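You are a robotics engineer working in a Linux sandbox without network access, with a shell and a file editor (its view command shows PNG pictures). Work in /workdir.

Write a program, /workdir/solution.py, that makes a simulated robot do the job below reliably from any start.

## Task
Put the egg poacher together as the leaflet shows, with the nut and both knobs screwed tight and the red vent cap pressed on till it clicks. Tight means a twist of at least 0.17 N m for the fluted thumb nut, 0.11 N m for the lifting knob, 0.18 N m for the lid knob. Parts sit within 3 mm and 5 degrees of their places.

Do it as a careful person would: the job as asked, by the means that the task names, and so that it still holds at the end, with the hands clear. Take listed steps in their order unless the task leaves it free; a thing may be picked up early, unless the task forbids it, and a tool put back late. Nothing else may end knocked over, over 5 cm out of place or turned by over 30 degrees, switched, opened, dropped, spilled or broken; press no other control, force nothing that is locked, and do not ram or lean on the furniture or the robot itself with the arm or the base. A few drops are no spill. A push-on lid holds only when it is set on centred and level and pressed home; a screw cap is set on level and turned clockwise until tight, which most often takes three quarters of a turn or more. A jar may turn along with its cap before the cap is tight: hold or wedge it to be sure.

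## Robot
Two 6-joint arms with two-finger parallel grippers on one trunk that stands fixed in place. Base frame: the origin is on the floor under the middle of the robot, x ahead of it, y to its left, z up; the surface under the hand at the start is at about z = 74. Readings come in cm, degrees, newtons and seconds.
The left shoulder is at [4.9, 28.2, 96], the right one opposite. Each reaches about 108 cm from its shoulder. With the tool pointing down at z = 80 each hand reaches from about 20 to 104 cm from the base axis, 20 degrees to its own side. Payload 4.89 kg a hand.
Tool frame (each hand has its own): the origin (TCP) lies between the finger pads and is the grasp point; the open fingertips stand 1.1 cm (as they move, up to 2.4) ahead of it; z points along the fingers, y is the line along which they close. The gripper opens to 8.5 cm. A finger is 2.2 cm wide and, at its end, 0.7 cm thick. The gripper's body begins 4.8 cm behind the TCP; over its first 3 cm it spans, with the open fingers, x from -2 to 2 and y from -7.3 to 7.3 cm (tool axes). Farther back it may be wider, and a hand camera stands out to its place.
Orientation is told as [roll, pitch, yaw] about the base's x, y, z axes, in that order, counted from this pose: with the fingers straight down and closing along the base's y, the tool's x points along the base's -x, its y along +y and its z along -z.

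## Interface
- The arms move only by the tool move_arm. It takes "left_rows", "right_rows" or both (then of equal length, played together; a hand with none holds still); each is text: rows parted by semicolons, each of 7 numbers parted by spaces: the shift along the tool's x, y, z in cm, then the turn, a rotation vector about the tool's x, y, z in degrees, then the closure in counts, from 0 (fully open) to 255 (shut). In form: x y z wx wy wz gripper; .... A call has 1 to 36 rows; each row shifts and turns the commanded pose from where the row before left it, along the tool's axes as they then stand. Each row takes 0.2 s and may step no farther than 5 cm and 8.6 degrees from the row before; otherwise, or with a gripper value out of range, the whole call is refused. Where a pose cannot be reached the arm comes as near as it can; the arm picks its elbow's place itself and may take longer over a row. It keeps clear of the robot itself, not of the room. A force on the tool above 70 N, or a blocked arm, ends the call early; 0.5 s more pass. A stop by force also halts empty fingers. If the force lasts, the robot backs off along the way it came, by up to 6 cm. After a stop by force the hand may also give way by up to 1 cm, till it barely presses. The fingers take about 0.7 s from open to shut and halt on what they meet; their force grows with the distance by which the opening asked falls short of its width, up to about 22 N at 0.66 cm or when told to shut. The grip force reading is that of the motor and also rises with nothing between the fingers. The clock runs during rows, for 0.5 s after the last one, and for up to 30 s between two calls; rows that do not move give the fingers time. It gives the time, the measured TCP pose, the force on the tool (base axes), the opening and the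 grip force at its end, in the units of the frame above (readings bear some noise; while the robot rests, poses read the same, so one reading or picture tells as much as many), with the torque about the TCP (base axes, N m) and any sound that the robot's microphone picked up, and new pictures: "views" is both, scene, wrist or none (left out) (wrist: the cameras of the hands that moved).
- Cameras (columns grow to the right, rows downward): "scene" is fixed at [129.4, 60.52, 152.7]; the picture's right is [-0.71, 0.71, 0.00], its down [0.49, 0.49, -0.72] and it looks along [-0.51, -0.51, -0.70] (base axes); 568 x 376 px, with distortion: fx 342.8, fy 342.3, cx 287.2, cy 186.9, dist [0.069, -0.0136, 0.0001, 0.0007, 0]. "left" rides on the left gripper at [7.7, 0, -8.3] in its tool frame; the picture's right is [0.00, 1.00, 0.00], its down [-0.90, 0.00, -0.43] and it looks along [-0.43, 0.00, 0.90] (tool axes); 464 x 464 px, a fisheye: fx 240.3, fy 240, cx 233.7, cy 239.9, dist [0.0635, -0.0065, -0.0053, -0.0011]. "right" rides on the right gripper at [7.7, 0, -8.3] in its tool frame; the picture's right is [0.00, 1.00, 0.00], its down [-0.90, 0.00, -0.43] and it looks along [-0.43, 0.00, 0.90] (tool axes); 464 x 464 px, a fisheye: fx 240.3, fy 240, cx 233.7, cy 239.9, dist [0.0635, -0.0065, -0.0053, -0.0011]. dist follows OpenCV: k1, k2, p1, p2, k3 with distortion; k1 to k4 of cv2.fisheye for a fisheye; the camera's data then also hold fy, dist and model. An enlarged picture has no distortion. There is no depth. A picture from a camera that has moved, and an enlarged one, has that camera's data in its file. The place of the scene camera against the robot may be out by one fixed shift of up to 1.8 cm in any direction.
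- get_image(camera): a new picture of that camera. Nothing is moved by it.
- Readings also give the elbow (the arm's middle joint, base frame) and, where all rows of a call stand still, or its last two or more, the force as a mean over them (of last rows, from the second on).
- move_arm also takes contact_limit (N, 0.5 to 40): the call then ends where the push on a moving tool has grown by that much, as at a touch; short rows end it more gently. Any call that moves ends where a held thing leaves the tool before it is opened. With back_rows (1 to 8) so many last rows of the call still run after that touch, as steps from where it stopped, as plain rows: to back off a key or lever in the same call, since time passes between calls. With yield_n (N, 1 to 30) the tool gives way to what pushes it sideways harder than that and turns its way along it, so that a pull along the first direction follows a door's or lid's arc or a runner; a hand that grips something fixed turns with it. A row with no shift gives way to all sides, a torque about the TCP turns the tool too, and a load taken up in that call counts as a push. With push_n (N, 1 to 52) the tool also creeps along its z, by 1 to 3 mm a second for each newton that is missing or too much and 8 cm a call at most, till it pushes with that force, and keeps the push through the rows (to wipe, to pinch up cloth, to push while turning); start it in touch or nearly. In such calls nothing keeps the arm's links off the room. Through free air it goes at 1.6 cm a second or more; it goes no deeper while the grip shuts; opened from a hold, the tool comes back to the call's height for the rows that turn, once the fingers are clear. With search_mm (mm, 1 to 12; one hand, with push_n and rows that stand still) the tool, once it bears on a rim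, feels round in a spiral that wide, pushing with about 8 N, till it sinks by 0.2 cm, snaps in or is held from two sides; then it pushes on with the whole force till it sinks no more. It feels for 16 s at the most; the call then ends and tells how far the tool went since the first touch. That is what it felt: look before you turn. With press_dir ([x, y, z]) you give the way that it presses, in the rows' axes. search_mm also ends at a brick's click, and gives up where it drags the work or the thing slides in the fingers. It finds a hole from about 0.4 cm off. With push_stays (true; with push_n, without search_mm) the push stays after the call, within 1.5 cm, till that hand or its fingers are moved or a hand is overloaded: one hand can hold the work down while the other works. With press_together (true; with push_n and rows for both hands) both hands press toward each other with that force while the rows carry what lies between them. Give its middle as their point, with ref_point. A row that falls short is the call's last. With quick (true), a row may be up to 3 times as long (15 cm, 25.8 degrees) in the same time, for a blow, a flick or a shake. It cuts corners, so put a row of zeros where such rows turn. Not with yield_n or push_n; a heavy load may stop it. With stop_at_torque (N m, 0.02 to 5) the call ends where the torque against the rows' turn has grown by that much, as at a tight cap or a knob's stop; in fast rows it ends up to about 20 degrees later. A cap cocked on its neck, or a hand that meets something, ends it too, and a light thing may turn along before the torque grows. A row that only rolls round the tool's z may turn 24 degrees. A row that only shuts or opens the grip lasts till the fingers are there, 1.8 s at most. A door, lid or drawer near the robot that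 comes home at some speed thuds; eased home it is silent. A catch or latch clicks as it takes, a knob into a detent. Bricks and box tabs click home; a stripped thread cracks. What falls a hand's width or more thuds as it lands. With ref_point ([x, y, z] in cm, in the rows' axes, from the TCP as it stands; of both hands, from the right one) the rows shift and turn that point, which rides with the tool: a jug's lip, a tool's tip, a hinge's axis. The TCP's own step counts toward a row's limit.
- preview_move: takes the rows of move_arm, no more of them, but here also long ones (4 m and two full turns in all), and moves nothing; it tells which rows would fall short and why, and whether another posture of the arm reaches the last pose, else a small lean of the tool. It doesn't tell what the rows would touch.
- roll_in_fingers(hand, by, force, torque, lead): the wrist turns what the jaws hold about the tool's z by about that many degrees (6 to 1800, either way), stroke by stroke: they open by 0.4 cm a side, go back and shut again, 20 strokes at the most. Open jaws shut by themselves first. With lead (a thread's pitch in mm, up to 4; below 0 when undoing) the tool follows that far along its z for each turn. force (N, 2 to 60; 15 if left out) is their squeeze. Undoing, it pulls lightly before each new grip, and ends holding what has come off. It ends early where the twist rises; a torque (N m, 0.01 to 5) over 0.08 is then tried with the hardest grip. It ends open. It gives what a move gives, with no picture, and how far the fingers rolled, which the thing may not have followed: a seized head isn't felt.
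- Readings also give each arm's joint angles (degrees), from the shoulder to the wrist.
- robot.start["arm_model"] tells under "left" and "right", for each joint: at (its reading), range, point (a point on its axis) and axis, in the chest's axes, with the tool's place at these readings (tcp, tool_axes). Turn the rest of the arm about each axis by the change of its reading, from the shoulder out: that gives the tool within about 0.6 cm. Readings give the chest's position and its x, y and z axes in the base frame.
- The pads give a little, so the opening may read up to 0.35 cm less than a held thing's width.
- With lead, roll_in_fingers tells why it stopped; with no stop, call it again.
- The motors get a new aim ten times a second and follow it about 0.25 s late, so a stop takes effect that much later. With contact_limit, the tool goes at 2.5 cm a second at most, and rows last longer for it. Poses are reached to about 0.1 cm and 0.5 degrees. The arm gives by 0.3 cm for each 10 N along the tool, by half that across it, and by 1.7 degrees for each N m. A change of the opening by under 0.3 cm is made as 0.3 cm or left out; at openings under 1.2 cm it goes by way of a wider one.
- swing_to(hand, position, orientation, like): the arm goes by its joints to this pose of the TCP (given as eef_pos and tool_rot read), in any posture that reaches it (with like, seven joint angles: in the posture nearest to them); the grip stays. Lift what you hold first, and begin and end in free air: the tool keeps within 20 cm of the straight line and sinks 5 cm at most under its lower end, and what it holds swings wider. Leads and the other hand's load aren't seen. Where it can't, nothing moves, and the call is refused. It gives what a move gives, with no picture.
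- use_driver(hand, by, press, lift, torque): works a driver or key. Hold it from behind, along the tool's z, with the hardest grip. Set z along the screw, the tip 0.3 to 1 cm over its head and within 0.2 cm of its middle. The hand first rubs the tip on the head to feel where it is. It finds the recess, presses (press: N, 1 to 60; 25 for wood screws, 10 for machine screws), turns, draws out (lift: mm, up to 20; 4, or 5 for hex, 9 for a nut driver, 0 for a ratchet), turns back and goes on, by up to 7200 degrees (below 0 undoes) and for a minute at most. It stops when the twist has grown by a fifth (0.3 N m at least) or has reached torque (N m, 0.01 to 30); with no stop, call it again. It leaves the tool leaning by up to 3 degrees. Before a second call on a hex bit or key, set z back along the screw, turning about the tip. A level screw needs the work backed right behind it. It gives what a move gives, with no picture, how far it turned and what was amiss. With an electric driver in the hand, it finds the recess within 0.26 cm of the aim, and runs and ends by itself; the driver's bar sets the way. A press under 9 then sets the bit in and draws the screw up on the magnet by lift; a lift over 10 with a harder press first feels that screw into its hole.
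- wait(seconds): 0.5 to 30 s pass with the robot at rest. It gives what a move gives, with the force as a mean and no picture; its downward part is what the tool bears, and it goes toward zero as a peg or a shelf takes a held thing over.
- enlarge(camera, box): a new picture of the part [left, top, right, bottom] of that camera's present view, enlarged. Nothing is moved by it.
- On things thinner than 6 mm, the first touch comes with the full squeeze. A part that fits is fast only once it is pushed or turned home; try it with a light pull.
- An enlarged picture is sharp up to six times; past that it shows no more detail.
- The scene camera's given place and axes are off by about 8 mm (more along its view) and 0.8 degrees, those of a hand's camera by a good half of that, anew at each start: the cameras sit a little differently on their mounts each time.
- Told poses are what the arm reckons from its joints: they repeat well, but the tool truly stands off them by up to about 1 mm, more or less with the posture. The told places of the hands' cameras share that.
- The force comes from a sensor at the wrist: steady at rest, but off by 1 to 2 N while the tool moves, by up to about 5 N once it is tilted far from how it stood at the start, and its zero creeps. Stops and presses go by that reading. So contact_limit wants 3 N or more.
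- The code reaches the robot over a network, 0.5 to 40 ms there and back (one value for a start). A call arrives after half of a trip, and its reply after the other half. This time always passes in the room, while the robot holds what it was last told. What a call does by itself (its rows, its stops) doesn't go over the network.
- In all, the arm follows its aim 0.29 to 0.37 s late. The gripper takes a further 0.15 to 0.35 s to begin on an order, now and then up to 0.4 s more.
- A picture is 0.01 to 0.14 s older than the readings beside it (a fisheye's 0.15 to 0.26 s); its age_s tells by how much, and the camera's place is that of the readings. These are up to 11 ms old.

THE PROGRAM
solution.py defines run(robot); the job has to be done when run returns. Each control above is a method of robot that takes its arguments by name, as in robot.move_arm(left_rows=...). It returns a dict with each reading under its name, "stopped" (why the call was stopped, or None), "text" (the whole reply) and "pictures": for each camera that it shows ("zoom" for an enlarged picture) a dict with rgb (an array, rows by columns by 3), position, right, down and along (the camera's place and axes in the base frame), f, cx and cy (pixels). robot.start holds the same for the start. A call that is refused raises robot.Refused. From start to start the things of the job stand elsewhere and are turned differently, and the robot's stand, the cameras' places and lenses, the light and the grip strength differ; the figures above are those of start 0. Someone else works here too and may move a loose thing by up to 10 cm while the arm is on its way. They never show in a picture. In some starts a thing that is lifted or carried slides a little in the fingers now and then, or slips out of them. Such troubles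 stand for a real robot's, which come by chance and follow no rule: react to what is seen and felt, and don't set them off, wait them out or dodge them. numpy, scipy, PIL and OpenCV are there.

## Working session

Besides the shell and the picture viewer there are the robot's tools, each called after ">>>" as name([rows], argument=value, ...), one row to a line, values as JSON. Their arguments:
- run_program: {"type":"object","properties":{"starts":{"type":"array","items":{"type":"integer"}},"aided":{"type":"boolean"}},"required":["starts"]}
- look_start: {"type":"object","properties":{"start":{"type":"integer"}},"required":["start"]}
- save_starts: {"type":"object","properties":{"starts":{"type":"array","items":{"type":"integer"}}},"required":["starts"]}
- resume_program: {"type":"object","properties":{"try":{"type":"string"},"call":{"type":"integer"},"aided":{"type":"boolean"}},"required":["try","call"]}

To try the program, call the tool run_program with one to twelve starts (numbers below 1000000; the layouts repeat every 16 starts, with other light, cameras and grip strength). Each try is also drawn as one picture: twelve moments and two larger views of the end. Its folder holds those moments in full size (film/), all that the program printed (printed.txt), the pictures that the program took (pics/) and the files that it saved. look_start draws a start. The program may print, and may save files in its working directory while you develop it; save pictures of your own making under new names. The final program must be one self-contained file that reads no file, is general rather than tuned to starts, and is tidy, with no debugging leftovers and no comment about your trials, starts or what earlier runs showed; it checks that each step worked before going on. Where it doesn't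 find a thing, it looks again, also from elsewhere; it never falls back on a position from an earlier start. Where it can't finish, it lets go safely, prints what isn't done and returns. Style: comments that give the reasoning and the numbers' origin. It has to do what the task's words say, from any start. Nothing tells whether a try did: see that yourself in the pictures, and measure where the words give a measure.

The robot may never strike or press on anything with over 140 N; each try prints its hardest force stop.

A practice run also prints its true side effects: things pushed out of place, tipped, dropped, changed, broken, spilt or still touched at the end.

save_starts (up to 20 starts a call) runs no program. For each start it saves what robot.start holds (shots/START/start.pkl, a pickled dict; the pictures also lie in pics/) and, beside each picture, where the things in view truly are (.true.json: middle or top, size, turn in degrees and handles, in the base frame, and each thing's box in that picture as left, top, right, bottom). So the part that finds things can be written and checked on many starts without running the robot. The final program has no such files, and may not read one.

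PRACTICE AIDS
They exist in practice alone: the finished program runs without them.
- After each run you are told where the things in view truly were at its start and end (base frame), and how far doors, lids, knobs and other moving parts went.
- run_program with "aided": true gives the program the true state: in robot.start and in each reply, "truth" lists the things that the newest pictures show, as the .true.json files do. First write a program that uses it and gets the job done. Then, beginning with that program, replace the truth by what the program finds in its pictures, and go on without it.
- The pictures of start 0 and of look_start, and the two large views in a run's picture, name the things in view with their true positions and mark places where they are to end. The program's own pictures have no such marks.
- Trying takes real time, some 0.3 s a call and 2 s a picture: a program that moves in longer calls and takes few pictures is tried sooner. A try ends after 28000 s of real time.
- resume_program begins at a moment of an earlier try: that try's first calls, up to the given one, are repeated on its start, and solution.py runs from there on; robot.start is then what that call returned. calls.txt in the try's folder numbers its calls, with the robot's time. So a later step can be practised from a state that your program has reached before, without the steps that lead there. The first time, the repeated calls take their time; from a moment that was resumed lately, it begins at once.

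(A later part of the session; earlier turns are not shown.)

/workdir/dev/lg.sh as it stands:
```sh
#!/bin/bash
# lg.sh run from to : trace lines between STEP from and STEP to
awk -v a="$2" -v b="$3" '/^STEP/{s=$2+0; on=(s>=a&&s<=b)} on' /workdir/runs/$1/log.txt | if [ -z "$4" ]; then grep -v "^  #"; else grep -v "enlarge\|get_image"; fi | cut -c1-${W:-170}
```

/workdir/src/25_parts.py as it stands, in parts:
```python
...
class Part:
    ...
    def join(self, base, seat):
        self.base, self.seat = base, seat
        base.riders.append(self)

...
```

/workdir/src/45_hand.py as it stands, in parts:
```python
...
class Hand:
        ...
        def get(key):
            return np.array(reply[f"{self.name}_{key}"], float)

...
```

```bash
cd /workdir && for s in 68 61 69; do echo == $s; W=250 dev/lg.sh 028_start$s 1 1 all | grep "roll_in\|TROUBLE\|TIGHT \|INSPECT\|see " | cut -c1-260; done
```

```text
== 68
see seize nut (88.22 9.69 74.02 y11.2 t0.0) moved [0.06 -0.23 0.00 0.00 0.00 0.62] share 0.70
see seize nut (88.17 9.65 74.02 y11.1 t0.0) moved [-0.05 -0.03 0.00 0.00 0.00 -0.17] share 0.95
see insert pan (69.10 4.94 74.02 y90.4 t0.0) moved [-0.07 0.03 0.00 0.00 0.00 -0.01] share 0.77
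TIGHT False (19s)
TIGHT False (21s)
  #220 t397.2 roll_in_fingers {'hand': 'left', 'by': 120, 'lead': 1.1, 'torque': 0.25} l p[68.97 18.64 83.35] r[-0.2 -0.2 -35.2] F[-0.1 -0.2 -0.4] T[0.01 -0.02 0.0] op3.6 fingers rolled: 120.0 | strokes: 2
TIGHT False (38s)
  #242 t434.4 roll_in_fingers {'hand': 'left', 'by': 120, 'lead': 1.1, 'torque': 0.25} l p[68.91 18.53 83.37] r[-0.2 0.1 -15.5] F[-0.5 0.0 -0.6] T[0.0 -0.07 0.01] op3.73 fingers rolled: 120.0 | strokes: 2
TIGHT False (35s)
  #264 t470.5 roll_in_fingers {'hand': 'left', 'by': 120, 'lead': 1.1, 'torque': 0.25} l p[68.89 18.55 83.29] r[-0.4 -0.2 -41.1] F[-0.5 0.0 -0.5] T[0.0 -0.09 0.0] op3.6 fingers rolled: 120.0 | strokes: 2
TIGHT False (31s)
  #286 t509.0 roll_in_fingers {'hand': 'left', 'by': 120, 'lead': 1.1, 'torque': 0.25} l p[68.88 18.57 83.3] r[0.5 0.1 -20.7] F[-0.5 0.0 -0.4] T[0.0 -0.08 0.01] op3.6 fingers rolled: 120.0 | strokes: 2
TIGHT False (34s)
  #308 t546.5 roll_in_fingers {'hand': 'left', 'by': 120, 'lead': 1.1, 'torque': 0.25} l p[68.86 18.57 83.28] r[1.4 0.1 -45.9] F[-0.5 -0.1 -0.6] T[0.01 -0.08 0.01] op3.6 fingers rolled: 120.0 | strokes: 2
TIGHT False (34s)
  #330 t584.2 roll_in_fingers {'hand': 'left', 'by': 120, 'lead': 1.1, 'torque': 0.25} l p[68.9 18.56 83.35] r[0.1 0.2 -25.5] F[-0.7 0.1 -0.8] T[-0.03 -0.1 0.01] op3.6 fingers rolled: 120.0 | strokes: 2
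TIGHT False (34s)
  #352 t620.6 roll_in_fingers {'hand': 'left', 'by': 120, 'lead': 1.1, 'torque': 0.25} l p[68.89 18.57 83.36] r[-0.3 0.1 -5.8] F[-0.4 0.0 -0.8] T[-0.01 -0.06 0.01] op3.6 fingers rolled: 120.0 | strokes: 2
TIGHT False (31s)
  #374 t666.5 roll_in_fingers {'hand': 'left', 'by': 120, 'lead': 1.1, 'torque': 0.25} l p[68.97 18.51 83.36] r[-0.6 0.0 -39.3] F[-0.6 -0.1 -0.8] T[0.0 -0.09 0.0] op3.6 fingers rolled: 120.0 | strokes: 3
TIGHT False (41s)
  #396 t713.8 roll_in_fingers {'hand': 'left', 'by': 120, 'lead': 1.1, 'torque': 0.25} l p[68.93 18.54 83.37] r[0.7 0.0 -25.4] F[-0.6 -0.5 -0.6] T[0.06 -0.08 0.02] op3.6 fingers rolled: 120.0 | strokes: 3
TIGHT False (42s)
  #418 t762.1 roll_in_fingers {'hand': 'left', 'by': 120, 'lead': 1.1, 'torque': 0.25} l p[68.89 18.62 83.39] r[-0.7 -0.3 19.3] F[-0.8 0.0 -0.2] T[-0.02 -0.13 0.01] op3.73 fingers rolled: 120.0 | strokes: 3
TIGHT False (42s)
TROUBLE in screw : the nut does not get tight
see see_seated pan (68.96 4.94 74.02 y90.2 t0.0) moved [-0.01 0.14 0.00 0.00 0.00 -0.12] share 0.79
see see_seated nut (68.89 18.53 80.18 y42.6 t0.8) moved [0.03 -0.10 -0.00 -0.00 -0.00 0.91] share 0.83
INSPECT nut [-0.01 0.02 -0.04 0.00 0.00 -47.64] -> None (5s)
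see seize nut (68.86 18.51 80.18 y42.2 t0.0) moved [-0.03 0.00 0.00 0.00 0.00 -0.42] share 0.87
see seize nut (68.89 18.47 80.18 y44.2 t0.0) moved [-0.01 -0.05 0.00 0.00 0.00 1.99] share 0.84
  #452 t827.4 roll_in_fingers {'hand': 'left', 'by': 120, 'lead': 1.1, 'torque': 0.25} l p[68.88 18.57 83.37] r[-0.3 -0.1 26.5] F[-0.7 -0.4 -0.4] T[0.05 -0.12 0.0] op3.6 fingers rolled: 120.0 | strokes: 3
TIGHT False (46s)
  #474 t865.3 roll_in_fingers {'hand': 'left', 'by': 120, 'lead': 1.1, 'torque': 0.25} l p[68.89 18.58 83.32] r[1.0 0.0 -43.4] F[-0.6 -0.1 -0.7] T[0.0 -0.12 0.0] op3.6 fingers rolled: 120.0 | strokes: 2
TIGHT False (34s)
  #496 t904.2 roll_in_fingers {'hand': 'left', 'by': 120, 'lead': 1.1, 'torque': 0.25} l p[68.98 18.4 83.32] r[-0.2 -0.1 -23.4] F[-0.7 -0.4 -0.6] T[0.04 -0.11 0.01] op3.73 fingers rolled: 120.0 | strokes: 2
TIGHT False (34s)
  #518 t942.5 roll_in_fingers {'hand': 'left', 'by': 120, 'lead': 1.1, 'torque': 0.25} l p[68.95 18.43 83.31] r[-0.2 -0.3 -3.3] F[-0.5 -0.5 -0.6] T[0.06 -0.09 0.0] op3.6 fingers rolled: 120.0 | strokes: 2
TIGHT False (33s)
TIGHT True (16s)
see see_seated pan (68.81 4.79 74.02 y90.0 t0.0) moved [-0.15 0.15 0.00 0.00 0.00 -0.21] share 0.82
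see see_seated nut (68.81 18.36 80.22 y81.7 t0.0) moved [-0.03 -0.01 0.00 0.00 0.00 -8.34] share 0.81
INSPECT nut [-0.03 -0.01 0.00 0.00 0.00 -8.34] -> None (5s)
== 61
see seize nut (81.00 34.50 73.91 y22.1 t0.0) moved [0.08 -0.11 0.00 0.00 0.00 -1.06] share 0.73
see seize nut (81.02 34.52 73.91 y21.7 t0.0) moved [0.02 0.01 0.00 0.00 0.00 -0.35] share 0.90
see insert pan (64.86 -4.06 73.91 y86.7 t0.0) moved [-0.04 -0.06 0.00 0.00 0.00 0.42] share 0.74
  #178 t353.4 roll_in_fingers {'hand': 'left', 'by': 120, 'lead': 1.1, 'torque': 0.25} l p[65.65 9.49 83.35] r[-0.8 0.1 -123.4] F[0.7 -0.4 -0.4] T[0.07 0.09 0.0] op3.64 fingers rolled: 120.0 | strokes: 2
TIGHT False (35s)
  #200 t391.6 roll_in_fingers {'hand': 'left', 'by': 120, 'lead': 1.1, 'torque': 0.25} l p[65.7 9.49 83.34] r[0.0 0.4 -12.5] F[1.1 -0.5 -0.7] T[0.1 0.15 0.0] op3.64 fingers rolled: 120.0 | strokes: 2
TIGHT False (33s)
  #222 t428.9 roll_in_fingers {'hand': 'left', 'by': 120, 'lead': 1.1, 'torque': 0.25} l p[65.63 9.45 83.29] r[0.7 0.0 -40.0] F[0.3 0.0 -0.4] T[0.02 0.05 0.0] op3.72 fingers rolled: 120.0 | strokes: 2
TIGHT False (33s)
  #244 t465.9 roll_in_fingers {'hand': 'left', 'by': 120, 'lead': 1.1, 'torque': 0.25} l p[65.49 9.42 83.23] r[0.2 0.4 -19.5] F[1.1 0.1 -0.8] T[0.01 0.15 0.0] op3.6 fingers rolled: 120.0 | strokes: 2
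TIGHT False (31s)
  #266 t503.7 roll_in_fingers {'hand': 'left', 'by': 120, 'lead': 1.1, 'torque': 0.25} l p[65.54 9.48 83.2] r[-0.5 0.1 -45.0] F[0.5 -0.1 -1.0] T[0.04 0.07 0.01] op3.64 fingers rolled: 120.0 | strokes: 2
TIGHT False (33s)
  #288 t541.5 roll_in_fingers {'hand': 'left', 'by': 120, 'lead': 1.1, 'torque': 0.25} l p[65.59 9.48 83.21] r[0.0 0.3 -25.0] F[1.1 -0.1 -1.1] T[0.03 0.16 0.0] op3.72 fingers rolled: 120.0 | strokes: 2
TIGHT False (33s)
  #310 t579.0 roll_in_fingers {'hand': 'left', 'by': 120, 'lead': 1.1, 'torque': 0.25} l p[65.62 9.45 83.23] r[0.5 0.2 -50.5] F[0.9 0.0 -0.7] T[0.01 0.12 -0.01] op3.64 fingers rolled: 120.0 | strokes: 2
TIGHT False (33s)
  #332 t617.2 roll_in_fingers {'hand': 'left', 'by': 120, 'lead': 1.1, 'torque': 0.25} l p[65.54 9.48 83.28] r[0.4 0.1 -30.4] F[0.5 -0.4 -0.7] T[0.07 0.08 0.01] op3.64 fingers rolled: 120.0 | strokes: 2
TIGHT False (33s)
  #354 t654.4 roll_in_fingers {'hand': 'left', 'by': 120, 'lead': 1.1, 'torque': 0.25} l p[65.58 9.45 83.21] r[-0.2 0.0 -54.5] F[0.4 -0.4 -1.1] T[0.08 0.06 0.0] op3.64 fingers rolled: 120.0 | strokes: 2
TIGHT False (33s)
  #376 t692.6 roll_in_fingers {'hand': 'left', 'by': 120, 'lead': 1.1, 'torque': 0.25} l p[65.69 9.54 83.22] r[0.2 0.0 -35.4] F[0.5 -0.4 -1.1] T[0.08 0.06 0.0] op3.64 fingers rolled: 120.0 | strokes: 2
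TIGHT False (31s)
TROUBLE in screw : the nut does not get tight
see see_seated pan (64.75 -4.02 73.91 y86.3 t0.0) moved [0.04 0.11 0.00 0.00 0.00 -0.41] share 0.74
see see_seated nut (65.71 9.58 80.01 y-0.8 t0.2) moved [0.03 -0.00 -0.00 -0.00 -0.00 12.52] share 0.69
INSPECT nut [0.03 -0.08 -0.10 0.00 0.00 -87.07] -> None (5s)
see seize nut (65.76 9.54 80.01 y-3.6 t0.0) moved [0.05 -0.04 0.00 0.00 0.00 -2.80] share 0.78
see seize nut (65.79 9.52 80.01 y-3.3 t0.0) moved [0.03 -0.02 0.00 0.00 0.00 0.29] share 0.85
  #410 t744.2 roll_in_fingers {'hand': 'left', 'by': 120, 'lead': 1.1, 'torque': 0.25} l p[65.8 9.7 83.24] r[0.0 0.3 -51.8] F[0.5 -0.6 -0.6] T[0.11 0.07 0.0] op3.72 fingers rolled: 120.0 | strokes: 2
TIGHT False (31s)
  #432 t782.3 roll_in_fingers {'hand': 'left', 'by': 120, 'lead': 1.1, 'torque': 0.25} l p[65.83 9.56 83.3] r[0.1 -0.3 -33.6] F[0.0 -0.2 -0.4] T[0.05 -0.01 0.01] op3.72 fingers rolled: 120.0 | strokes: 2
TIGHT False (32s)
  #454 t819.3 roll_in_fingers {'hand': 'left', 'by': 120, 'lead': 1.1, 'torque': 0.25} l p[65.77 9.53 83.2] r[0.3 0.3 -13.4] F[0.1 -0.6 -0.6] T[0.1 0.01 0.0] op3.6 fingers rolled: 120.0 | strokes: 2
TIGHT False (32s)
  #476 t856.1 roll_in_fingers {'hand': 'left', 'by': 120, 'lead': 1.1, 'torque': 0.25} l p[65.79 9.58 83.26] r[-0.5 0.2 -39.7] F[0.8 -1.0 -0.2] T[0.16 0.11 0.0] op3.64 fingers rolled: 120.0 | strokes: 2
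TIGHT False (33s)
  #498 t894.7 roll_in_fingers {'hand': 'left', 'by': 120, 'lead': 1.1, 'torque': 0.25} l p[65.85 9.46 83.22] r[-0.5 -0.1 -19.4] F[0.0 -0.7 -0.3] T[0.12 -0.01 0.01] op3.72 fingers rolled: 120.0 | strokes: 2
TIGHT False (34s)
  #520 t932.5 roll_in_fingers {'hand': 'left', 'by': 120, 'lead': 1.1, 'torque': 0.25} l p[65.77 9.47 83.26] r[0.0 -0.1 -44.8] F[0.1 -0.3 -1.0] T[0.06 0.0 0.0] op3.64 fingers rolled: 120.0 | strokes: 2
TIGHT False (33s)
  #542 t968.8 roll_in_fingers {'hand': 'left', 'by': 120, 'lead': 1.1, 'torque': 0.25} l p[65.86 9.46 83.22] r[0.0 0.4 -25.2] F[-0.2 -0.1 -0.1] T[0.01 -0.03 0.01] op3.64 fingers rolled: 120.0 | strokes: 2
TIGHT False (31s)
  #564 t1006.3 roll_in_fingers {'hand': 'left', 'by': 120, 'lead': 1.1, 'torque': 0.25} l p[65.81 9.45 83.25] r[0.4 0.1 -51.2] F[0.2 -0.5 -0.4] T[0.09 0.03 0.0] op3.6 fingers rolled: 120.0 | strokes: 2
TIGHT False (36s)
  #586 t1043.9 roll_in_fingers {'hand': 'left', 'by': 120, 'lead': 1.1, 'torque': 0.25} l p[65.75 9.5 83.22] r[-0.1 0.0 -31.5] F[-0.1 -0.2 -0.2] T[0.06 -0.02 0.0] op3.64 fingers rolled: 120.0 | strokes: 2
TIGHT False (31s)
  #608 t1082.0 roll_in_fingers {'hand': 'left', 'by': 120, 'lead': 1.1, 'torque': 0.25} l p[65.69 9.49 83.2] r[0.1 0.1 -12.3] F[-0.3 -0.2 -0.1] T[0.05 -0.04 0.0] op3.64 fingers rolled: 120.0 | strokes: 2
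TIGHT False (29s)
  #630 t1120.5 roll_in_fingers {'hand': 'left', 'by': 120, 'lead': 1.1, 'torque': 0.25} l p[65.81 9.5 83.18] r[0.4 -0.5 -40.9] F[-0.3 -0.5 -0.7] T[0.09 -0.03 0.0] op3.72 fingers rolled: 120.0 | strokes: 2
TIGHT False (34s)
  #652 t1157.4 roll_in_fingers {'hand': 'left', 'by': 120, 'lead': 1.1, 'torque': 0.25} l p[65.84 9.54 83.22] r[-0.2 -0.5 -21.5] F[-0.7 -0.4 -0.6] T[0.08 -0.11 -0.01] op3.6 fingers rolled: 120.0 | strokes: 2
TIGHT False (34s)
  #674 t1195.0 roll_in_fingers {'hand': 'left', 'by': 120, 'lead': 1.1, 'torque': 0.25} l p[65.94 9.53 83.22] r[0.8 0.2 -46.4] F[-0.1 -0.6 -0.8] T[0.1 -0.01 -0.02] op3.64 fingers rolled: 120.0 | strokes: 2
TIGHT False (35s)
  #697 t1234.0 roll_in_fingers {'hand': 'left', 'by': 120, 'lead': 1.1, 'torque': 0.25} l p[65.82 9.55 83.22] r[0.0 0.2 -26.4] F[-0.3 -0.2 -0.6] T[0.04 -0.04 0.0] op3.72 fingers rolled: 120.0 | strokes: 2
TIGHT False (35s)
  #719 t1269.8 roll_in_fingers {'hand': 'left', 'by': 120, 'lead': 1.1, 'torque': 0.25} l p[65.81 9.51 83.19] r[0.2 0.2 -51.5] F[-0.6 -0.5 -0.8] T[0.09 -0.07 -0.01] op3.64 fingers rolled: 120.0 | strokes: 2
TIGHT False (32s)
  #741 t1307.7 roll_in_fingers {'hand': 'left', 'by': 120, 'lead': 1.1, 'torque': 0.25} l p[65.79 9.56 83.26] r[-0.4 0.3 -31.4] F[-0.5 -0.6 -1.1] T[0.11 -0.06 -0.01] op3.64 fingers rolled: 120.0 | strokes: 2
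TIGHT False (37s)
TROUBLE in screw : the nut does not get tight
see see_seated pan (64.61 -3.99 73.91 y85.3 t0.0) moved [0.02 0.14 0.00 0.00 0.00 -1.00] share 0.70
see see_seated nut (65.83 9.54 80.05 y-15.4 t0.5) moved [-0.03 -0.02 0.00 0.00 0.00 -5.53] share 0.71
INSPECT nut [-0.01 -0.10 -0.06 -0.00 -0.00 -100.70] -> None (5s)
see seize nut (65.88 9.58 80.05 y-15.7 t0.0) moved [0.04 0.05 0.00 0.00 0.00 -0.23] share 0.81
see seize nut (65.90 9.58 80.05 y-16.0 t0.0) moved [0.02 0.00 0.00 0.00 0.00 -0.32] share 0.93
  #775 t1359.5 roll_in_fingers {'hand': 'left', 'by': 120, 'lead': 1.1, 'torque': 0.25} l p[65.89 9.62 83.25] r[-0.3 0.2 -20.1] F[-0.9 -0.5 -0.9] T[0.08 -0.12 0.0] op3.64 fingers rolled: 120.0 | strokes: 2
TIGHT False (31s)
  #797 t1397.5 roll_in_fingers {'hand': 'left', 'by': 120, 'lead': 1.1, 'torque': 0.25} l p[65.89 9.59 83.24] r[0.1 -0.1 -45.3] F[-0.5 -0.3 -1.1] T[0.06 -0.06 0.0] op3.72 fingers rolled: 120.0 | strokes: 2
TIGHT False (36s)
  #819 t1435.7 roll_in_fingers {'hand': 'left', 'by': 120, 'lead': 1.1, 'torque': 0.25} l p[65.91 9.58 83.24] r[0.0 0.1 -24.7] F[-0.4 -0.3 -0.8] T[0.08 -0.05 0.0] op3.6 fingers rolled: 120.0 | strokes: 2
TIGHT False (35s)
  #841 t1473.6 roll_in_fingers {'hand': 'left', 'by': 120, 'lead': 1.1, 'torque': 0.25} l p[65.84 9.59 83.16] r[0.8 0.1 -50.5] F[-0.3 -0.2 -0.8] T[0.05 -0.04 -0.01] op3.6 fingers rolled: 120.0 | strokes: 2
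TIGHT False (32s)
  #863 t1511.0 roll_in_fingers {'hand': 'left', 'by': 120, 'lead': 1.1, 'torque': 0.25} l p[65.82 9.6 83.27] r[0.2 -0.1 -31.7] F[-0.1 -0.1 -0.8] T[0.03 -0.01 -0.01] op3.72 fingers rolled: 120.0 | strokes: 2
TIGHT False (34s)
  #885 t1547.7 roll_in_fingers {'hand': 'left', 'by': 120, 'lead': 1.1, 'torque': 0.25} l p[66.0 9.6 83.18] r[0.1 0.1 -12.2] F[0.0 0.2 -0.8] T[-0.03 0.01 -0.01] op3.72 fingers rolled: 120.0 | strokes: 2
TIGHT False (29s)
  #907 t1584.6 roll_in_fingers {'hand': 'left', 'by': 120, 'lead': 1.1, 'torque': 0.25} l p[65.86 9.62 83.27] r[0.5 -0.1 -36.8] F[-0.4 0.1 -0.7] T[0.0 -0.04 -0.01] op3.64 fingers rolled: 120.0 | strokes: 2
TIGHT False (33s)
  #929 t1622.9 roll_in_fingers {'hand': 'left', 'by': 120, 'lead': 1.1, 'torque': 0.25} l p[65.98 9.59 83.23] r[0.0 0.1 -16.8] F[0.0 -0.1 -0.9] T[0.03 0.01 -0.01] op3.64 fingers rolled: 120.0 | strokes: 2
TIGHT False (34s)
  #951 t1660.7 roll_in_fingers {'hand': 'left', 'by': 120, 'lead': 1.1, 'torque': 0.25} l p[65.91 9.56 83.27] r[0.3 -0.2 -43.1] F[-0.4 -0.1 -1.0] T[0.04 -0.04 -0.02] op3.6 fingers rolled: 120.0 | strokes: 2
TIGHT False (35s)
  #973 t1699.3 roll_in_fingers {'hand': 'left', 'by': 120, 'lead': 1.1, 'torque': 0.25} l p[65.89 9.58 83.2] r[-0.3 0.2 -23.2] F[-0.3 -0.4 -0.8] T[0.07 -0.03 0.0] op3.64 fingers rolled: 120.0 | strokes: 2
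TIGHT False (34s)
  #995 t1737.4 roll_in_fingers {'hand': 'left', 'by': 120, 'lead': 1.1, 'torque': 0.25} l p[65.86 9.55 83.24] r[-0.1 0.1 -48.5] F[-0.5 0.1 -1.4] T[0.01 -0.08 -0.01] op3.72 fingers rolled: 120.0 | strokes: 2
TIGHT False (35s)
  #1017 t1774.0 roll_in_fingers {'hand': 'left', 'by': 120, 'lead': 1.1, 'torque': 0.25} l p[65.84 9.6 83.24] r[-0.4 0.2 -29.2] F[-0.2 -0.1 -1.4] T[0.04 -0.02 0.0] op3.6 fingers rolled: 120.0 | strokes: 2
TIGHT False (33s)
  #1039 t1811.5 roll_in_fingers {'hand': 'left', 'by': 120, 'lead': 1.1, 'torque': 0.25} l p[65.91 9.61 83.22] r[0.1 0.2 -54.0] F[0.0 -0.4 -1.5] T[0.07 -0.01 0.0] op3.64 fingers rolled: 120.0 | strokes: 2
TIGHT False (30s)
TIGHT True (4s)
see see_seated pan (64.40 -3.77 73.91 y83.9 t0.0) moved [0.20 0.23 0.00 0.00 0.00 -1.41] share 0.74
see see_seated nut (65.87 9.69 80.11 y65.0 t0.0) moved [-0.06 -0.02 0.00 0.00 0.00 -18.83] share 0.64
INSPECT nut [-0.06 -0.02 0.00 0.00 0.00 -18.83] -> None (6s)
== 69
see seize nut (101.06 44.11 74.01 y-1.3 t0.0) moved [0.44 0.31 0.00 0.00 0.00 -0.04] share 0.80
see seize nut (101.12 44.12 74.01 y-1.9 t0.0) moved [0.06 0.02 0.00 0.00 0.00 -0.55] share 0.85
see put_down nut (85.64 41.09 74.01 y28.0 t0.0) moved [-0.10 0.04 0.00 0.00 0.00 -0.49] share 0.74
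see seize nut (85.66 41.11 74.01 y28.4 t0.0) moved [0.03 0.01 0.00 0.00 0.00 0.42] share 0.73
see seize nut (85.65 41.21 74.01 y26.4 t0.0) moved [0.04 0.09 0.00 0.00 0.00 -1.97] share 0.87
TROUBLE in insert : the nut has slipped out of the fingers
see examine nut (74.70 15.37 77.17 y-6.8 t53.1) moved [-0.00 -0.04 0.00 -0.27 -0.22 -12.68] share 0.34
see seize nut (74.51 14.18 77.17 y-4.9 t53.1) moved [0.11 -1.19 -0.14 -1.49 -0.27 1.13] share 0.14
TROUBLE in take : the nut is not where it was
see examine nut (79.25 18.48 74.32 y27.7 t11.2) moved [-0.01 -0.04 0.07 0.13 0.52 22.66] share 0.13
see examine nut (73.47 10.53 74.68 y2.5 t39.5) moved [-0.00 -0.02 0.01 -0.62 0.19 -0.05] share 0.20
see examine nut (79.43 17.45 75.16 y3.2 t95.7) moved [0.01 -0.04 0.00 -0.37 -0.28 2.54] share 0.10
see examine nut (76.63 12.92 74.52 y-3.2 t50.4) moved [0.05 -0.04 0.00 0.04 -0.25 -6.95] share 0.19
see examine nut (82.64 24.11 74.73 y-55.3 t69.6) moved [-0.00 -0.01 -0.01 -0.56 0.23 -2.43] share 0.63
see seize nut (82.63 24.11 74.73 y-54.5 t69.6) moved [-0.01 -0.01 -0.01 0.29 -0.69 0.28] share 0.79
see seize nut (82.59 24.10 74.73 y-54.4 t69.6) moved [-0.03 -0.02 -0.01 0.06 -0.14 0.06] share 0.74
see examine nut (70.87 37.70 73.99 y5.8 t23.0) moved [0.01 -0.05 -0.33 -0.44 0.35 0.25] share 0.20
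see examine nut (40.76 26.01 74.95 y3.3 t44.4) moved [-0.00 0.14 0.01 1.00 0.47 -1.06] share 0.14
see examine nut (39.38 24.08 74.42 y-3.9 t60.7) moved [0.01 0.04 0.00 1.27 -0.32 -10.91] share 0.17
see examine nut (67.57 29.02 74.01 y15.1 t0.0) moved [0.00 0.00 0.00 0.00 0.00 -1.95] share 0.59
see seize nut (67.58 29.05 74.01 y18.2 t0.0) moved [0.02 0.03 0.00 0.00 0.00 3.17] share 0.68
see seize nut (67.61 29.13 74.01 y18.1 t0.0) moved [0.05 0.07 0.00 0.00 0.00 -0.17] share 0.80
see insert pan (79.01 0.03 74.01 y90.5 t0.0) moved [0.04 0.03 0.00 0.00 0.00 -0.12] share 0.69
TIGHT False (20s)
  #355 t747.3 roll_in_fingers {'hand': 'left', 'by': 120, 'lead': 1.1, 'torque': 0.25} l p[79.03 13.6 83.36] r[0.1 0.0 -78.9] F[0.5 -0.3 0.2] T[0.04 0.06 -0.01] op3.64 fingers rolled: 120.0 | strokes: 2
TIGHT False (32s)
  #377 t786.9 roll_in_fingers {'hand': 'left', 'by': 120, 'lead': 1.1, 'torque': 0.25} l p[79.03 13.64 83.29] r[-0.1 0.1 -15.7] F[0.7 -0.1 0.0] T[0.02 0.08 0.0] op3.61 fingers rolled: 120.0 | strokes: 2
TIGHT False (35s)
  #399 t823.0 roll_in_fingers {'hand': 'left', 'by': 120, 'lead': 1.1, 'torque': 0.25} l p[79.06 13.66 83.33] r[0.2 0.1 -41.5] F[0.7 -0.1 -0.1] T[0.0 0.06 -0.02] op3.64 fingers rolled: 120.0 | strokes: 2
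TIGHT False (32s)
  #421 t860.5 roll_in_fingers {'hand': 'left', 'by': 120, 'lead': 1.1, 'torque': 0.25} l p[79.01 13.61 83.32] r[0.1 -0.3 -23.4] F[0.5 0.1 0.7] T[0.0 0.06 -0.03] op3.64 fingers rolled: 120.0 | strokes: 2
TIGHT False (33s)
  #443 t898.5 roll_in_fingers {'hand': 'left', 'by': 120, 'lead': 1.1, 'torque': 0.25} l p[79.03 13.59 83.32] r[0.5 0.2 -47.8] F[0.2 -0.6 0.8] T[0.09 0.02 -0.02] op3.61 fingers rolled: 120.0 | strokes: 2
TIGHT False (33s)
  #465 t937.1 roll_in_fingers {'hand': 'left', 'by': 120, 'lead': 1.1, 'torque': 0.25} l p[79.11 13.6 83.34] r[-0.4 0.3 -27.8] F[0.6 0.0 0.7] T[-0.01 0.08 0.0] op3.64 fingers rolled: 120.0 | strokes: 2
TIGHT False (33s)
  #487 t975.4 roll_in_fingers {'hand': 'left', 'by': 120, 'lead': 1.1, 'torque': 0.25} l p[79.05 13.58 83.37] r[0.1 0.1 -7.8] F[0.1 -0.1 0.7] T[0.05 -0.01 -0.02] op3.64 fingers rolled: 120.0 | strokes: 2
TIGHT False (33s)
  #509 t1011.3 roll_in_fingers {'hand': 'left', 'by': 120, 'lead': 1.1, 'torque': 0.25} l p[78.97 13.55 83.39] r[0.3 0.2 -33.0] F[0.5 -0.3 0.6] T[0.05 0.08 -0.02] op3.64 fingers rolled: 120.0 | strokes: 2
TIGHT False (28s)
  #533 t1050.0 roll_in_fingers {'hand': 'left', 'by': 120, 'lead': 1.1, 'torque': 0.25} l p[79.07 13.58 83.42] r[0.1 0.3 -13.3] F[0.3 -0.2 0.4] T[0.04 0.0 0.0] op3.64 fingers rolled: 120.0 | strokes: 2
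TIGHT False (28s)
  #555 t1087.7 roll_in_fingers {'hand': 'left', 'by': 120, 'lead': 1.1, 'torque': 0.25} l p[78.97 13.59 83.31] r[-0.5 0.1 -38.2] F[0.5 0.8 0.6] T[-0.11 0.03 -0.01] op3.64 fingers rolled: 120.0 | strokes: 2
TIGHT False (32s)
TROUBLE in screw : the nut does not get tight
see see_seated pan (78.93 -0.03 74.01 y90.2 t0.0) moved [-0.06 0.08 0.00 0.00 0.00 -0.30] share 0.68
see see_seated nut (78.99 13.53 80.10 y-41.8 t0.5) moved [0.04 0.03 0.00 0.00 -0.00 -25.82] share 0.68
INSPECT nut [-0.05 -0.10 -0.11 -0.00 -0.00 -131.98] -> None (4s)
see seize nut (78.98 13.62 80.10 y-43.2 t0.0) moved [-0.06 0.07 0.00 0.00 0.00 -1.38] share 0.73
see seize nut (78.90 13.70 80.10 y-42.7 t0.0) moved [-0.12 0.00 0.00 0.00 0.00 0.50] share 0.79
  #590 t1141.3 roll_in_fingers {'hand': 'left', 'by': 120, 'lead': 1.1, 'torque': 0.25} l p[78.94 13.47 83.32] r[0.1 0.2 -46.5] F[1.0 -0.1 0.4] T[0.03 0.14 -0.03] op3.72 fingers rolled: 120.0 | strokes: 2
TIGHT False (33s)
  #612 t1178.1 roll_in_fingers {'hand': 'left', 'by': 120, 'lead': 1.1, 'torque': 0.25} l p[78.95 13.57 83.29] r[-1.0 0.2 -27.6] F[0.1 0.2 0.3] T[-0.02 0.01 -0.04] op3.61 fingers rolled: 120.0 | strokes: 2
TIGHT False (33s)
  #634 t1216.0 roll_in_fingers {'hand': 'left', 'by': 120, 'lead': 1.1, 'torque': 0.25} l p[78.93 13.63 83.36] r[-0.3 0.0 -7.0] F[0.6 0.2 0.9] T[-0.03 0.07 -0.01] op3.64 fingers rolled: 120.0 | strokes: 2
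TIGHT False (34s)
  #656 t1254.6 roll_in_fingers {'hand': 'left', 'by': 120, 'lead': 1.1, 'torque': 0.25} l p[78.94 13.68 83.25] r[-0.2 -0.3 -32.5] F[-0.2 0.5 0.7] T[-0.06 -0.04 -0.01] op3.72 fingers rolled: 120.0 | strokes: 2
TIGHT False (37s)
  #678 t1293.4 roll_in_fingers {'hand': 'left', 'by': 120, 'lead': 1.1, 'torque': 0.25} l p[78.94 13.64 83.34] r[-0.2 -0.2 -15.2] F[0.4 0.4 1.0] T[-0.05 0.05 -0.01] op3.72 fingers rolled: 120.0 | strokes: 2
TIGHT False (39s)
  #700 t1330.5 roll_in_fingers {'hand': 'left', 'by': 120, 'lead': 1.1, 'torque': 0.25} l p[78.89 13.6 83.34] r[0.4 0.1 -39.6] F[0.6 0.4 0.7] T[-0.06 0.05 -0.02] op3.64 fingers rolled: 120.0 | strokes: 2
TIGHT False (35s)
  #722 t1368.4 roll_in_fingers {'hand': 'left', 'by': 120, 'lead': 1.1, 'torque': 0.25} l p[78.91 13.72 83.4] r[-0.2 0.4 -18.7] F[-0.2 0.3 0.4] T[-0.04 -0.04 -0.02] op3.72 fingers rolled: 120.0 | strokes: 2
TIGHT False (36s)
  #744 t1405.3 roll_in_fingers {'hand': 'left', 'by': 120, 'lead': 1.1, 'torque': 0.25} l p[78.94 13.59 83.4] r[0.3 0.0 -44.4] F[0.1 0.8 0.7] T[-0.11 0.01 -0.02] op3.72 fingers rolled: 120.0 | strokes: 2
TIGHT False (34s)
  #766 t1443.8 roll_in_fingers {'hand': 'left', 'by': 120, 'lead': 1.1, 'torque': 0.25} l p[78.98 13.66 83.35] r[0.5 0.0 -24.4] F[0.4 0.3 0.7] T[-0.02 0.05 0.0] op3.64 fingers rolled: 120.0 | strokes: 2
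TIGHT False (32s)
  #788 t1480.4 roll_in_fingers {'hand': 'left', 'by': 120, 'lead': 1.1, 'torque': 0.25} l p[78.9 13.61 83.35] r[0.2 0.1 -51.1] F[0.5 -0.1 0.6] T[0.01 0.05 -0.02] op3.72 fingers rolled: 120.0 | strokes: 2
TIGHT False (33s)
  #810 t1518.4 roll_in_fingers {'hand': 'left', 'by': 120, 'lead': 1.1, 'torque': 0.25} l p[78.94 13.68 83.39] r[0.5 0.1 -31.4] F[0.6 -0.2 0.6] T[0.02 0.06 0.0] op3.64 fingers rolled: 120.0 | strokes: 2
TIGHT False (31s)
  #832 t1556.4 roll_in_fingers {'hand': 'left', 'by': 120, 'lead': 1.1, 'torque': 0.25} l p[78.89 13.72 83.28] r[0.1 -0.3 -10.7] F[0.7 0.0 0.6] T[0.01 0.09 -0.01] op3.61 fingers rolled: 120.0 | strokes: 2
TIGHT False (32s)
  #854 t1594.8 roll_in_fingers {'hand': 'left', 'by': 120, 'lead': 1.1, 'torque': 0.25} l p[78.91 13.71 83.37] r[-0.6 0.1 -36.0] F[-0.1 0.3 0.8] T[-0.04 -0.04 -0.01] op3.61 fingers rolled: 120.0 | strokes: 2
TIGHT False (32s)
  #876 t1633.3 roll_in_fingers {'hand': 'left', 'by': 120, 'lead': 1.1, 'torque': 0.25} l p[78.91 13.69 83.32] r[0.1 -0.7 -21.0] F[0.4 0.6 0.8] T[-0.06 0.04 -0.01] op3.72 fingers rolled: 120.0 | strokes: 2
TIGHT False (37s)
  #898 t1671.2 roll_in_fingers {'hand': 'left', 'by': 120, 'lead': 1.1, 'torque': 0.25} l p[78.89 13.68 83.36] r[-0.5 0.3 -45.8] F[-0.1 0.2 0.9] T[0.0 -0.03 0.0] op3.64 fingers rolled: 120.0 | strokes: 2
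TIGHT False (34s)
  #920 t1709.5 roll_in_fingers {'hand': 'left', 'by': 120, 'lead': 1.1, 'torque': 0.25} l p[78.85 13.65 83.35] r[0.8 0.1 -26.6] F[0.0 0.2 0.8] T[-0.01 -0.01 -0.03] op3.64 fingers rolled: 120.0 | strokes: 2
TIGHT False (36s)
TROUBLE in screw : the nut does not get tight
see see_seated pan (78.72 0.09 74.01 y89.7 t0.0) moved [0.12 0.20 0.00 0.00 0.00 -0.46] share 0.66
see see_seated nut (78.78 13.69 80.14 y-147.1 t0.8) moved [0.08 0.09 0.00 0.00 0.00 -7.51] share 0.79
INSPECT nut [0.00 0.02 -0.07 0.00 0.00 123.24] -> None (7s)
see seize nut (78.83 13.74 80.14 y-143.9 t0.0) moved [-0.07 -0.01 0.00 0.00 0.00 3.14] share 0.81
see seize nut (78.86 13.78 80.14 y-146.3 t0.0) moved [-0.05 -0.01 0.00 0.00 0.00 -2.41] share 0.97
TIGHT True (11s)
see see_seated pan (78.71 0.17 74.01 y89.6 t0.0) moved [0.08 0.02 0.00 0.00 0.00 -0.09] share 0.71
see see_seated nut (78.84 13.77 80.21 y78.1 t0.0) moved [0.00 -0.04 0.00 0.00 0.00 -11.49] share 0.74
INSPECT nut [0.00 -0.04 0.00 0.00 0.00 -11.49] -> None (6s)
```

```bash
cd /workdir && grep -h "roll_in_fingers" runs/0*/log.txt | sed 's/.*op[0-9.]* //' | sed 's/[0-9.]\+/N/g' | sort | uniq -c; grep -c "roll_in_fingers" runs/02[5-8]*/log.txt
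```

```text
     96 fingers rolled: N | strokes: N
      5 fingers rolled: N | strokes: N | stopped: the twist at the wrist rose to the torque asked for
runs/025_start39/log.txt:0
runs/025_start41/log.txt:0
runs/025_start42/log.txt:0
runs/025_start48/log.txt:0
runs/025_start54/log.txt:0
runs/025_start59/log.txt:0
runs/026_start37/log.txt:1
runs/026_start40/log.txt:2
runs/026_start41/log.txt:0
runs/026_start44/log.txt:3
runs/026_start45/log.txt:1
runs/026_start46/log.txt:0
runs/026_start47/log.txt:0
runs/026_start49/log.txt:0
runs/027_start37/log.txt:0
runs/027_start50/log.txt:0
runs/027_start51/log.txt:0
runs/027_start52/log.txt:0
runs/027_start53/log.txt:1
runs/027_start55/log.txt:0
runs/027_start56/log.txt:5
runs/027_start57/log.txt:0
runs/028_start58/log.txt:0
runs/028_start60/log.txt:0
runs/028_start61/log.txt:39
runs/028_start62/log.txt:0
runs/028_start63/log.txt:0
runs/028_start64/log.txt:0
runs/028_start65/log.txt:1
runs/028_start66/log.txt:0
runs/028_start67/log.txt:0
runs/028_start68/log.txt:14
runs/028_start69/log.txt:26
runs/028_start70/log.txt:0
```

```bash
cd /workdir && sed -n 215,224p runs/028_start68/calls.txt | cut -c1-200; cat > solution.py <<'EOF'
def show(tag,r):
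    print(tag,'t',r['t'],r['left_eef_pos'],r['left_tool_rot'],'F',r['left_contact_force'],'T',r['left_wrist_torque'],'op',r['left_opening'],'grip',r['left_grip_force'],[l for l in r['text'].split('\n') if not l.startswith(('left_','right_','left j','right j','t:','chest'))])
def run(robot):
    show('start',robot.start)
    show('roll60',robot.roll_in_fingers(hand='left',by=120,lead=1.1,torque=0.25,force=60))
EOF
grep -h -B3 -A1 "torque asked for" runs/02[67]*/log.txt | cut -c1-250 | head -40
```

```text
215 383.0 s move_arm
216 384.2 s move_arm
217 385.4 s move_arm
218 386.6 s move_arm
219 387.5 s move_arm
220 397.2 s roll_in_fingers
221 398.4 s move_arm
222 400.4 s move_arm
223 403.1 s move_arm
224 404.1 s move_arm
  #343 t704.6 move_arm3  l p[77.7 23.33 83.34] r[0.2 -0.2 64.8] F[0.6 0.7 -0.1] T[-0.05 -0.11 0.16] op2.44 
  #344 t705.9 move_arm3  l p[77.68 23.32 83.33] r[0.0 -0.1 61.7] F[-1.1 -0.1 3.4] T[-0.01 0.05 0.2] op2.48 
  #345 t706.8 move_arm1  l p[77.68 23.32 83.33] r[0.1 -0.1 61.6] F[1.5 0.0 0.2] T[-0.01 0.02 0.11] op2.48 
  #346 t721.0 roll_in_fingers {'hand': 'left', 'by': 120, 'lead': 1.1, 'torque': 0.25} l p[77.7 23.33 83.32] r[0.9 -0.4 29.8] F[0.2 0.5 -0.2] T[-0.07 0.01 0.01] op3.6 fingers rolled: 27.0 | strokes: 2 | stopped: the twist at the wrist rose to the tor
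TIGHT True (36s)
--
  #209 t373.1 move_arm3  l p[56.74 28.68 83.4] r[0.2 0.2 119.1] F[-1.0 0.6 -0.2] T[-0.04 0.12 0.19] op2.48 
  #210 t374.3 move_arm3  l p[56.77 28.7 83.4] r[0.2 0.2 116.3] F[0.4 1.1 -0.3] T[-0.02 -0.13 0.13] op2.48 
  #211 t375.1 move_arm1  l p[56.77 28.7 83.4] r[0.2 0.2 116.2] F[2.5 1.5 -0.4] T[-0.04 -0.1 0.2] op2.48 
  #212 t387.6 roll_in_fingers {'hand': 'left', 'by': 120, 'lead': 1.1, 'torque': 0.25} l p[56.75 28.72 83.43] r[0.7 0.2 110.2] F[0.1 0.3 -0.3] T[-0.02 0.0 -0.02] op3.59 fingers rolled: 0.0 | strokes: 2 | stopped: the twist at the wrist rose to the to
TIGHT True (37s)
```

>>> resume_program(try="028_start68", call=219)

```text
start 68: the program ran to its end; ended at 407 s after 1 calls; force stops 0; side effects: none; picture: runs/029_start68/film.png
truly, at the start (base frame, cm): poacher pan middle [69.0, 7.8, 77.5], turned 90.0 degrees; pan handle middle [80.1, 32.7, 74.8], turned 71.0 degrees; three-armed trivet middle [44.6, 50.2, 76.9], turned 155.0 degrees; cup plate middle [42.7, -29.6, 74.9], turned -124.0 degrees; poaching cup middle [58.8, 26.3, 76.4], turned 134.0 degrees; poaching cup middle [69.1, 25.6, 76.4], turned 92.0 degrees; poaching cup middle [60.8, 41.1, 76.4], turned -98.0 degrees; poaching cup middle [74.4, 49.0, 76.4], turned 25.0 degrees; poacher lid middle [72.5, -19.5, 77.4], turned -30.0 degrees; finger guard middle [62.7, -10.5, 74.6], turned 63.0 degrees; fluted thumb nut middle [88.2, 9.7, 75.2], turned 10.0 degrees; lifting knob middle [66.6, 54.1, 75.2], turned 76.0 degrees; lid knob middle [69.6, -37.5, 75.5], turned -137.0 degrees; vent cap middle [88.5, 0.3, 74.8], turned -129.0 degrees; leaflet middle [40.8, 7.3, 87.3], turned 90.0 degrees
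truly, at the end (base frame, cm): poacher pan middle [69.0, 7.8, 77.5], turned 89.0 degrees; pan handle middle [69.1, 23.9, 79.4], turned 90.0 degrees; three-armed trivet middle [44.6, 50.2, 76.9], turned 155.0 degrees; cup plate middle [42.7, -29.6, 74.9], turned -124.0 degrees; poaching cup middle [58.8, 26.3, 76.4], turned 134.0 degrees; poaching cup middle [48.9, 35.6, 76.4], turned 66.0 degrees; poaching cup middle [60.8, 41.1, 76.4], turned -98.0 degrees; poaching cup middle [74.4, 49.0, 76.4], turned 25.0 degrees; poacher lid middle [72.5, -19.5, 77.4], turned -30.0 degrees; finger guard middle [62.7, -10.5, 74.6], turned 63.0 degrees; fluted thumb nut middle [69.1, 18.6, 81.4], turned 6.0 degrees; lifting knob middle [66.6, 54.1, 75.2], turned 76.0 degrees; lid knob middle [69.6, -37.5, 75.5], turned -137.0 degrees; vent cap middle [88.5, 0.3, 74.8], turned -129.0 degrees; leaflet middle [40.8, 7.3, 87.3], turned 90.0 degrees
start t 387.5 [68.96, 18.65, 83.38] [-0.1, 0.4, 85.0] F [0.0, 2.2, -0.3] T [-0.06, -0.2, 0.08] op 2.48 grip 23.8 []
roll60 t 406.6 [68.99, 18.57, 83.39] [0.2, 0.4, 30.1] F [-0.3, 0.2, -0.2] T [-0.03, -0.05, 0.01] op 3.73 grip 0.0 ['fingers rolled: 73.0', 'strokes: 2', 'stopped: the twist at the wrist rose to the torque asked for']
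```

```bash
cd /workdir && cat > solution.py <<'EOF'
def run(robot):
    robot.wait(seconds=0.5)
EOF
```

```text
(no output)
```

>>> resume_program(try="028_start68", call=219)

```text
start 68: the program ran to its end; ended at 388 s after 1 calls; force stops 0; side effects: po nut is still touched; picture: runs/030_start68/film.png
truly, at the start (base frame, cm): poacher pan middle [69.0, 7.8, 77.5], turned 90.0 degrees; pan handle middle [80.1, 32.7, 74.8], turned 71.0 degrees; three-armed trivet middle [44.6, 50.2, 76.9], turned 155.0 degrees; cup plate middle [42.7, -29.6, 74.9], turned -124.0 degrees; poaching cup middle [58.8, 26.3, 76.4], turned 134.0 degrees; poaching cup middle [69.1, 25.6, 76.4], turned 92.0 degrees; poaching cup middle [60.8, 41.1, 76.4], turned -98.0 degrees; poaching cup middle [74.4, 49.0, 76.4], turned 25.0 degrees; poacher lid middle [72.5, -19.5, 77.4], turned -30.0 degrees; finger guard middle [62.7, -10.5, 74.6], turned 63.0 degrees; fluted thumb nut middle [88.2, 9.7, 75.2], turned 10.0 degrees; lifting knob middle [66.6, 54.1, 75.2], turned 76.0 degrees; lid knob middle [69.6, -37.5, 75.5], turned -137.0 degrees; vent cap middle [88.5, 0.3, 74.8], turned -129.0 degrees; leaflet middle [40.8, 7.3, 87.3], turned 90.0 degrees
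truly, at the end (base frame, cm): poacher pan middle [69.0, 7.8, 77.5], turned 90.0 degrees; pan handle middle [69.0, 23.9, 79.4], turned 90.0 degrees; three-armed trivet middle [44.6, 50.2, 76.9], turned 155.0 degrees; cup plate middle [42.7, -29.6, 74.9], turned -124.0 degrees; poaching cup middle [58.8, 26.3, 76.4], turned 134.0 degrees; poaching cup middle [48.9, 35.6, 76.4], turned 66.0 degrees; poaching cup middle [60.8, 41.1, 76.4], turned -98.0 degrees; poaching cup middle [74.4, 49.0, 76.4], turned 25.0 degrees; poacher lid middle [72.5, -19.5, 77.4], turned -30.0 degrees; finger guard middle [62.7, -10.5, 74.6], turned 63.0 degrees; fluted thumb nut middle [69.0, 18.6, 81.4], turned 7.0 degrees; lifting knob middle [66.6, 54.1, 75.2], turned 76.0 degrees; lid knob middle [69.6, -37.5, 75.5], turned -137.0 degrees; vent cap middle [88.5, 0.3, 74.8], turned -129.0 degrees; leaflet middle [40.8, 7.3, 87.3], turned 90.0 degrees
```

```bash
cd /workdir && cat > solution.py <<'EOF'
import numpy as np
def truth(r):
    t={x['name']:x for x in r.get('truth',[])}
    return ' '.join(f"{n[-4:]} yaw {t[n]['yaw']} z {t[n]['foot_top_z']}" for n in ('fluted thumb nut','pan handle') if n in t)
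def show(tag,r):
    print(tag,'t',r['t'],r['left_eef_pos'],r['left_tool_rot'],'Fz',r['left_contact_force'][2],'T',r['left_wrist_torque'][2],'op',r['left_opening'],'grip',r['left_grip_force'],[l for l in r['text'].split('\n') if not l.startswith(('left_','right_','left j','right j','t:','chest','truth'))])
def run(robot):
    r=robot.get_image(camera='left');print([x for x in r['truth'] if 'nut' in x['name']])
    for k in range(18):
        r=robot.move_arm(left_rows=f'0 0 0 0 0 {6 if k<3 else 2} 255;0 0 0 0 0 0 255;0 0 0 0 0 0 255')
        ts=[r['left_wrist_torque'][2]]+[robot.wait(seconds=0.5)['left_wrist_torque'][2] for _ in range(3)]
        print(r['left_tool_rot'][2],ts,round(np.mean(ts),3),r['left_opening'],r['left_grip_force'],truth(robot.get_image(camera='left')))
    for tq in (0.2,0.25,0.25,0.3,0.35,0.4):
        show(f'roll {tq}',robot.roll_in_fingers(hand='left',by=90,lead=1.1,torque=tq,force=60))
        print('    ',truth(robot.get_image(camera='left')))
EOF
```

```text
(no output)
```

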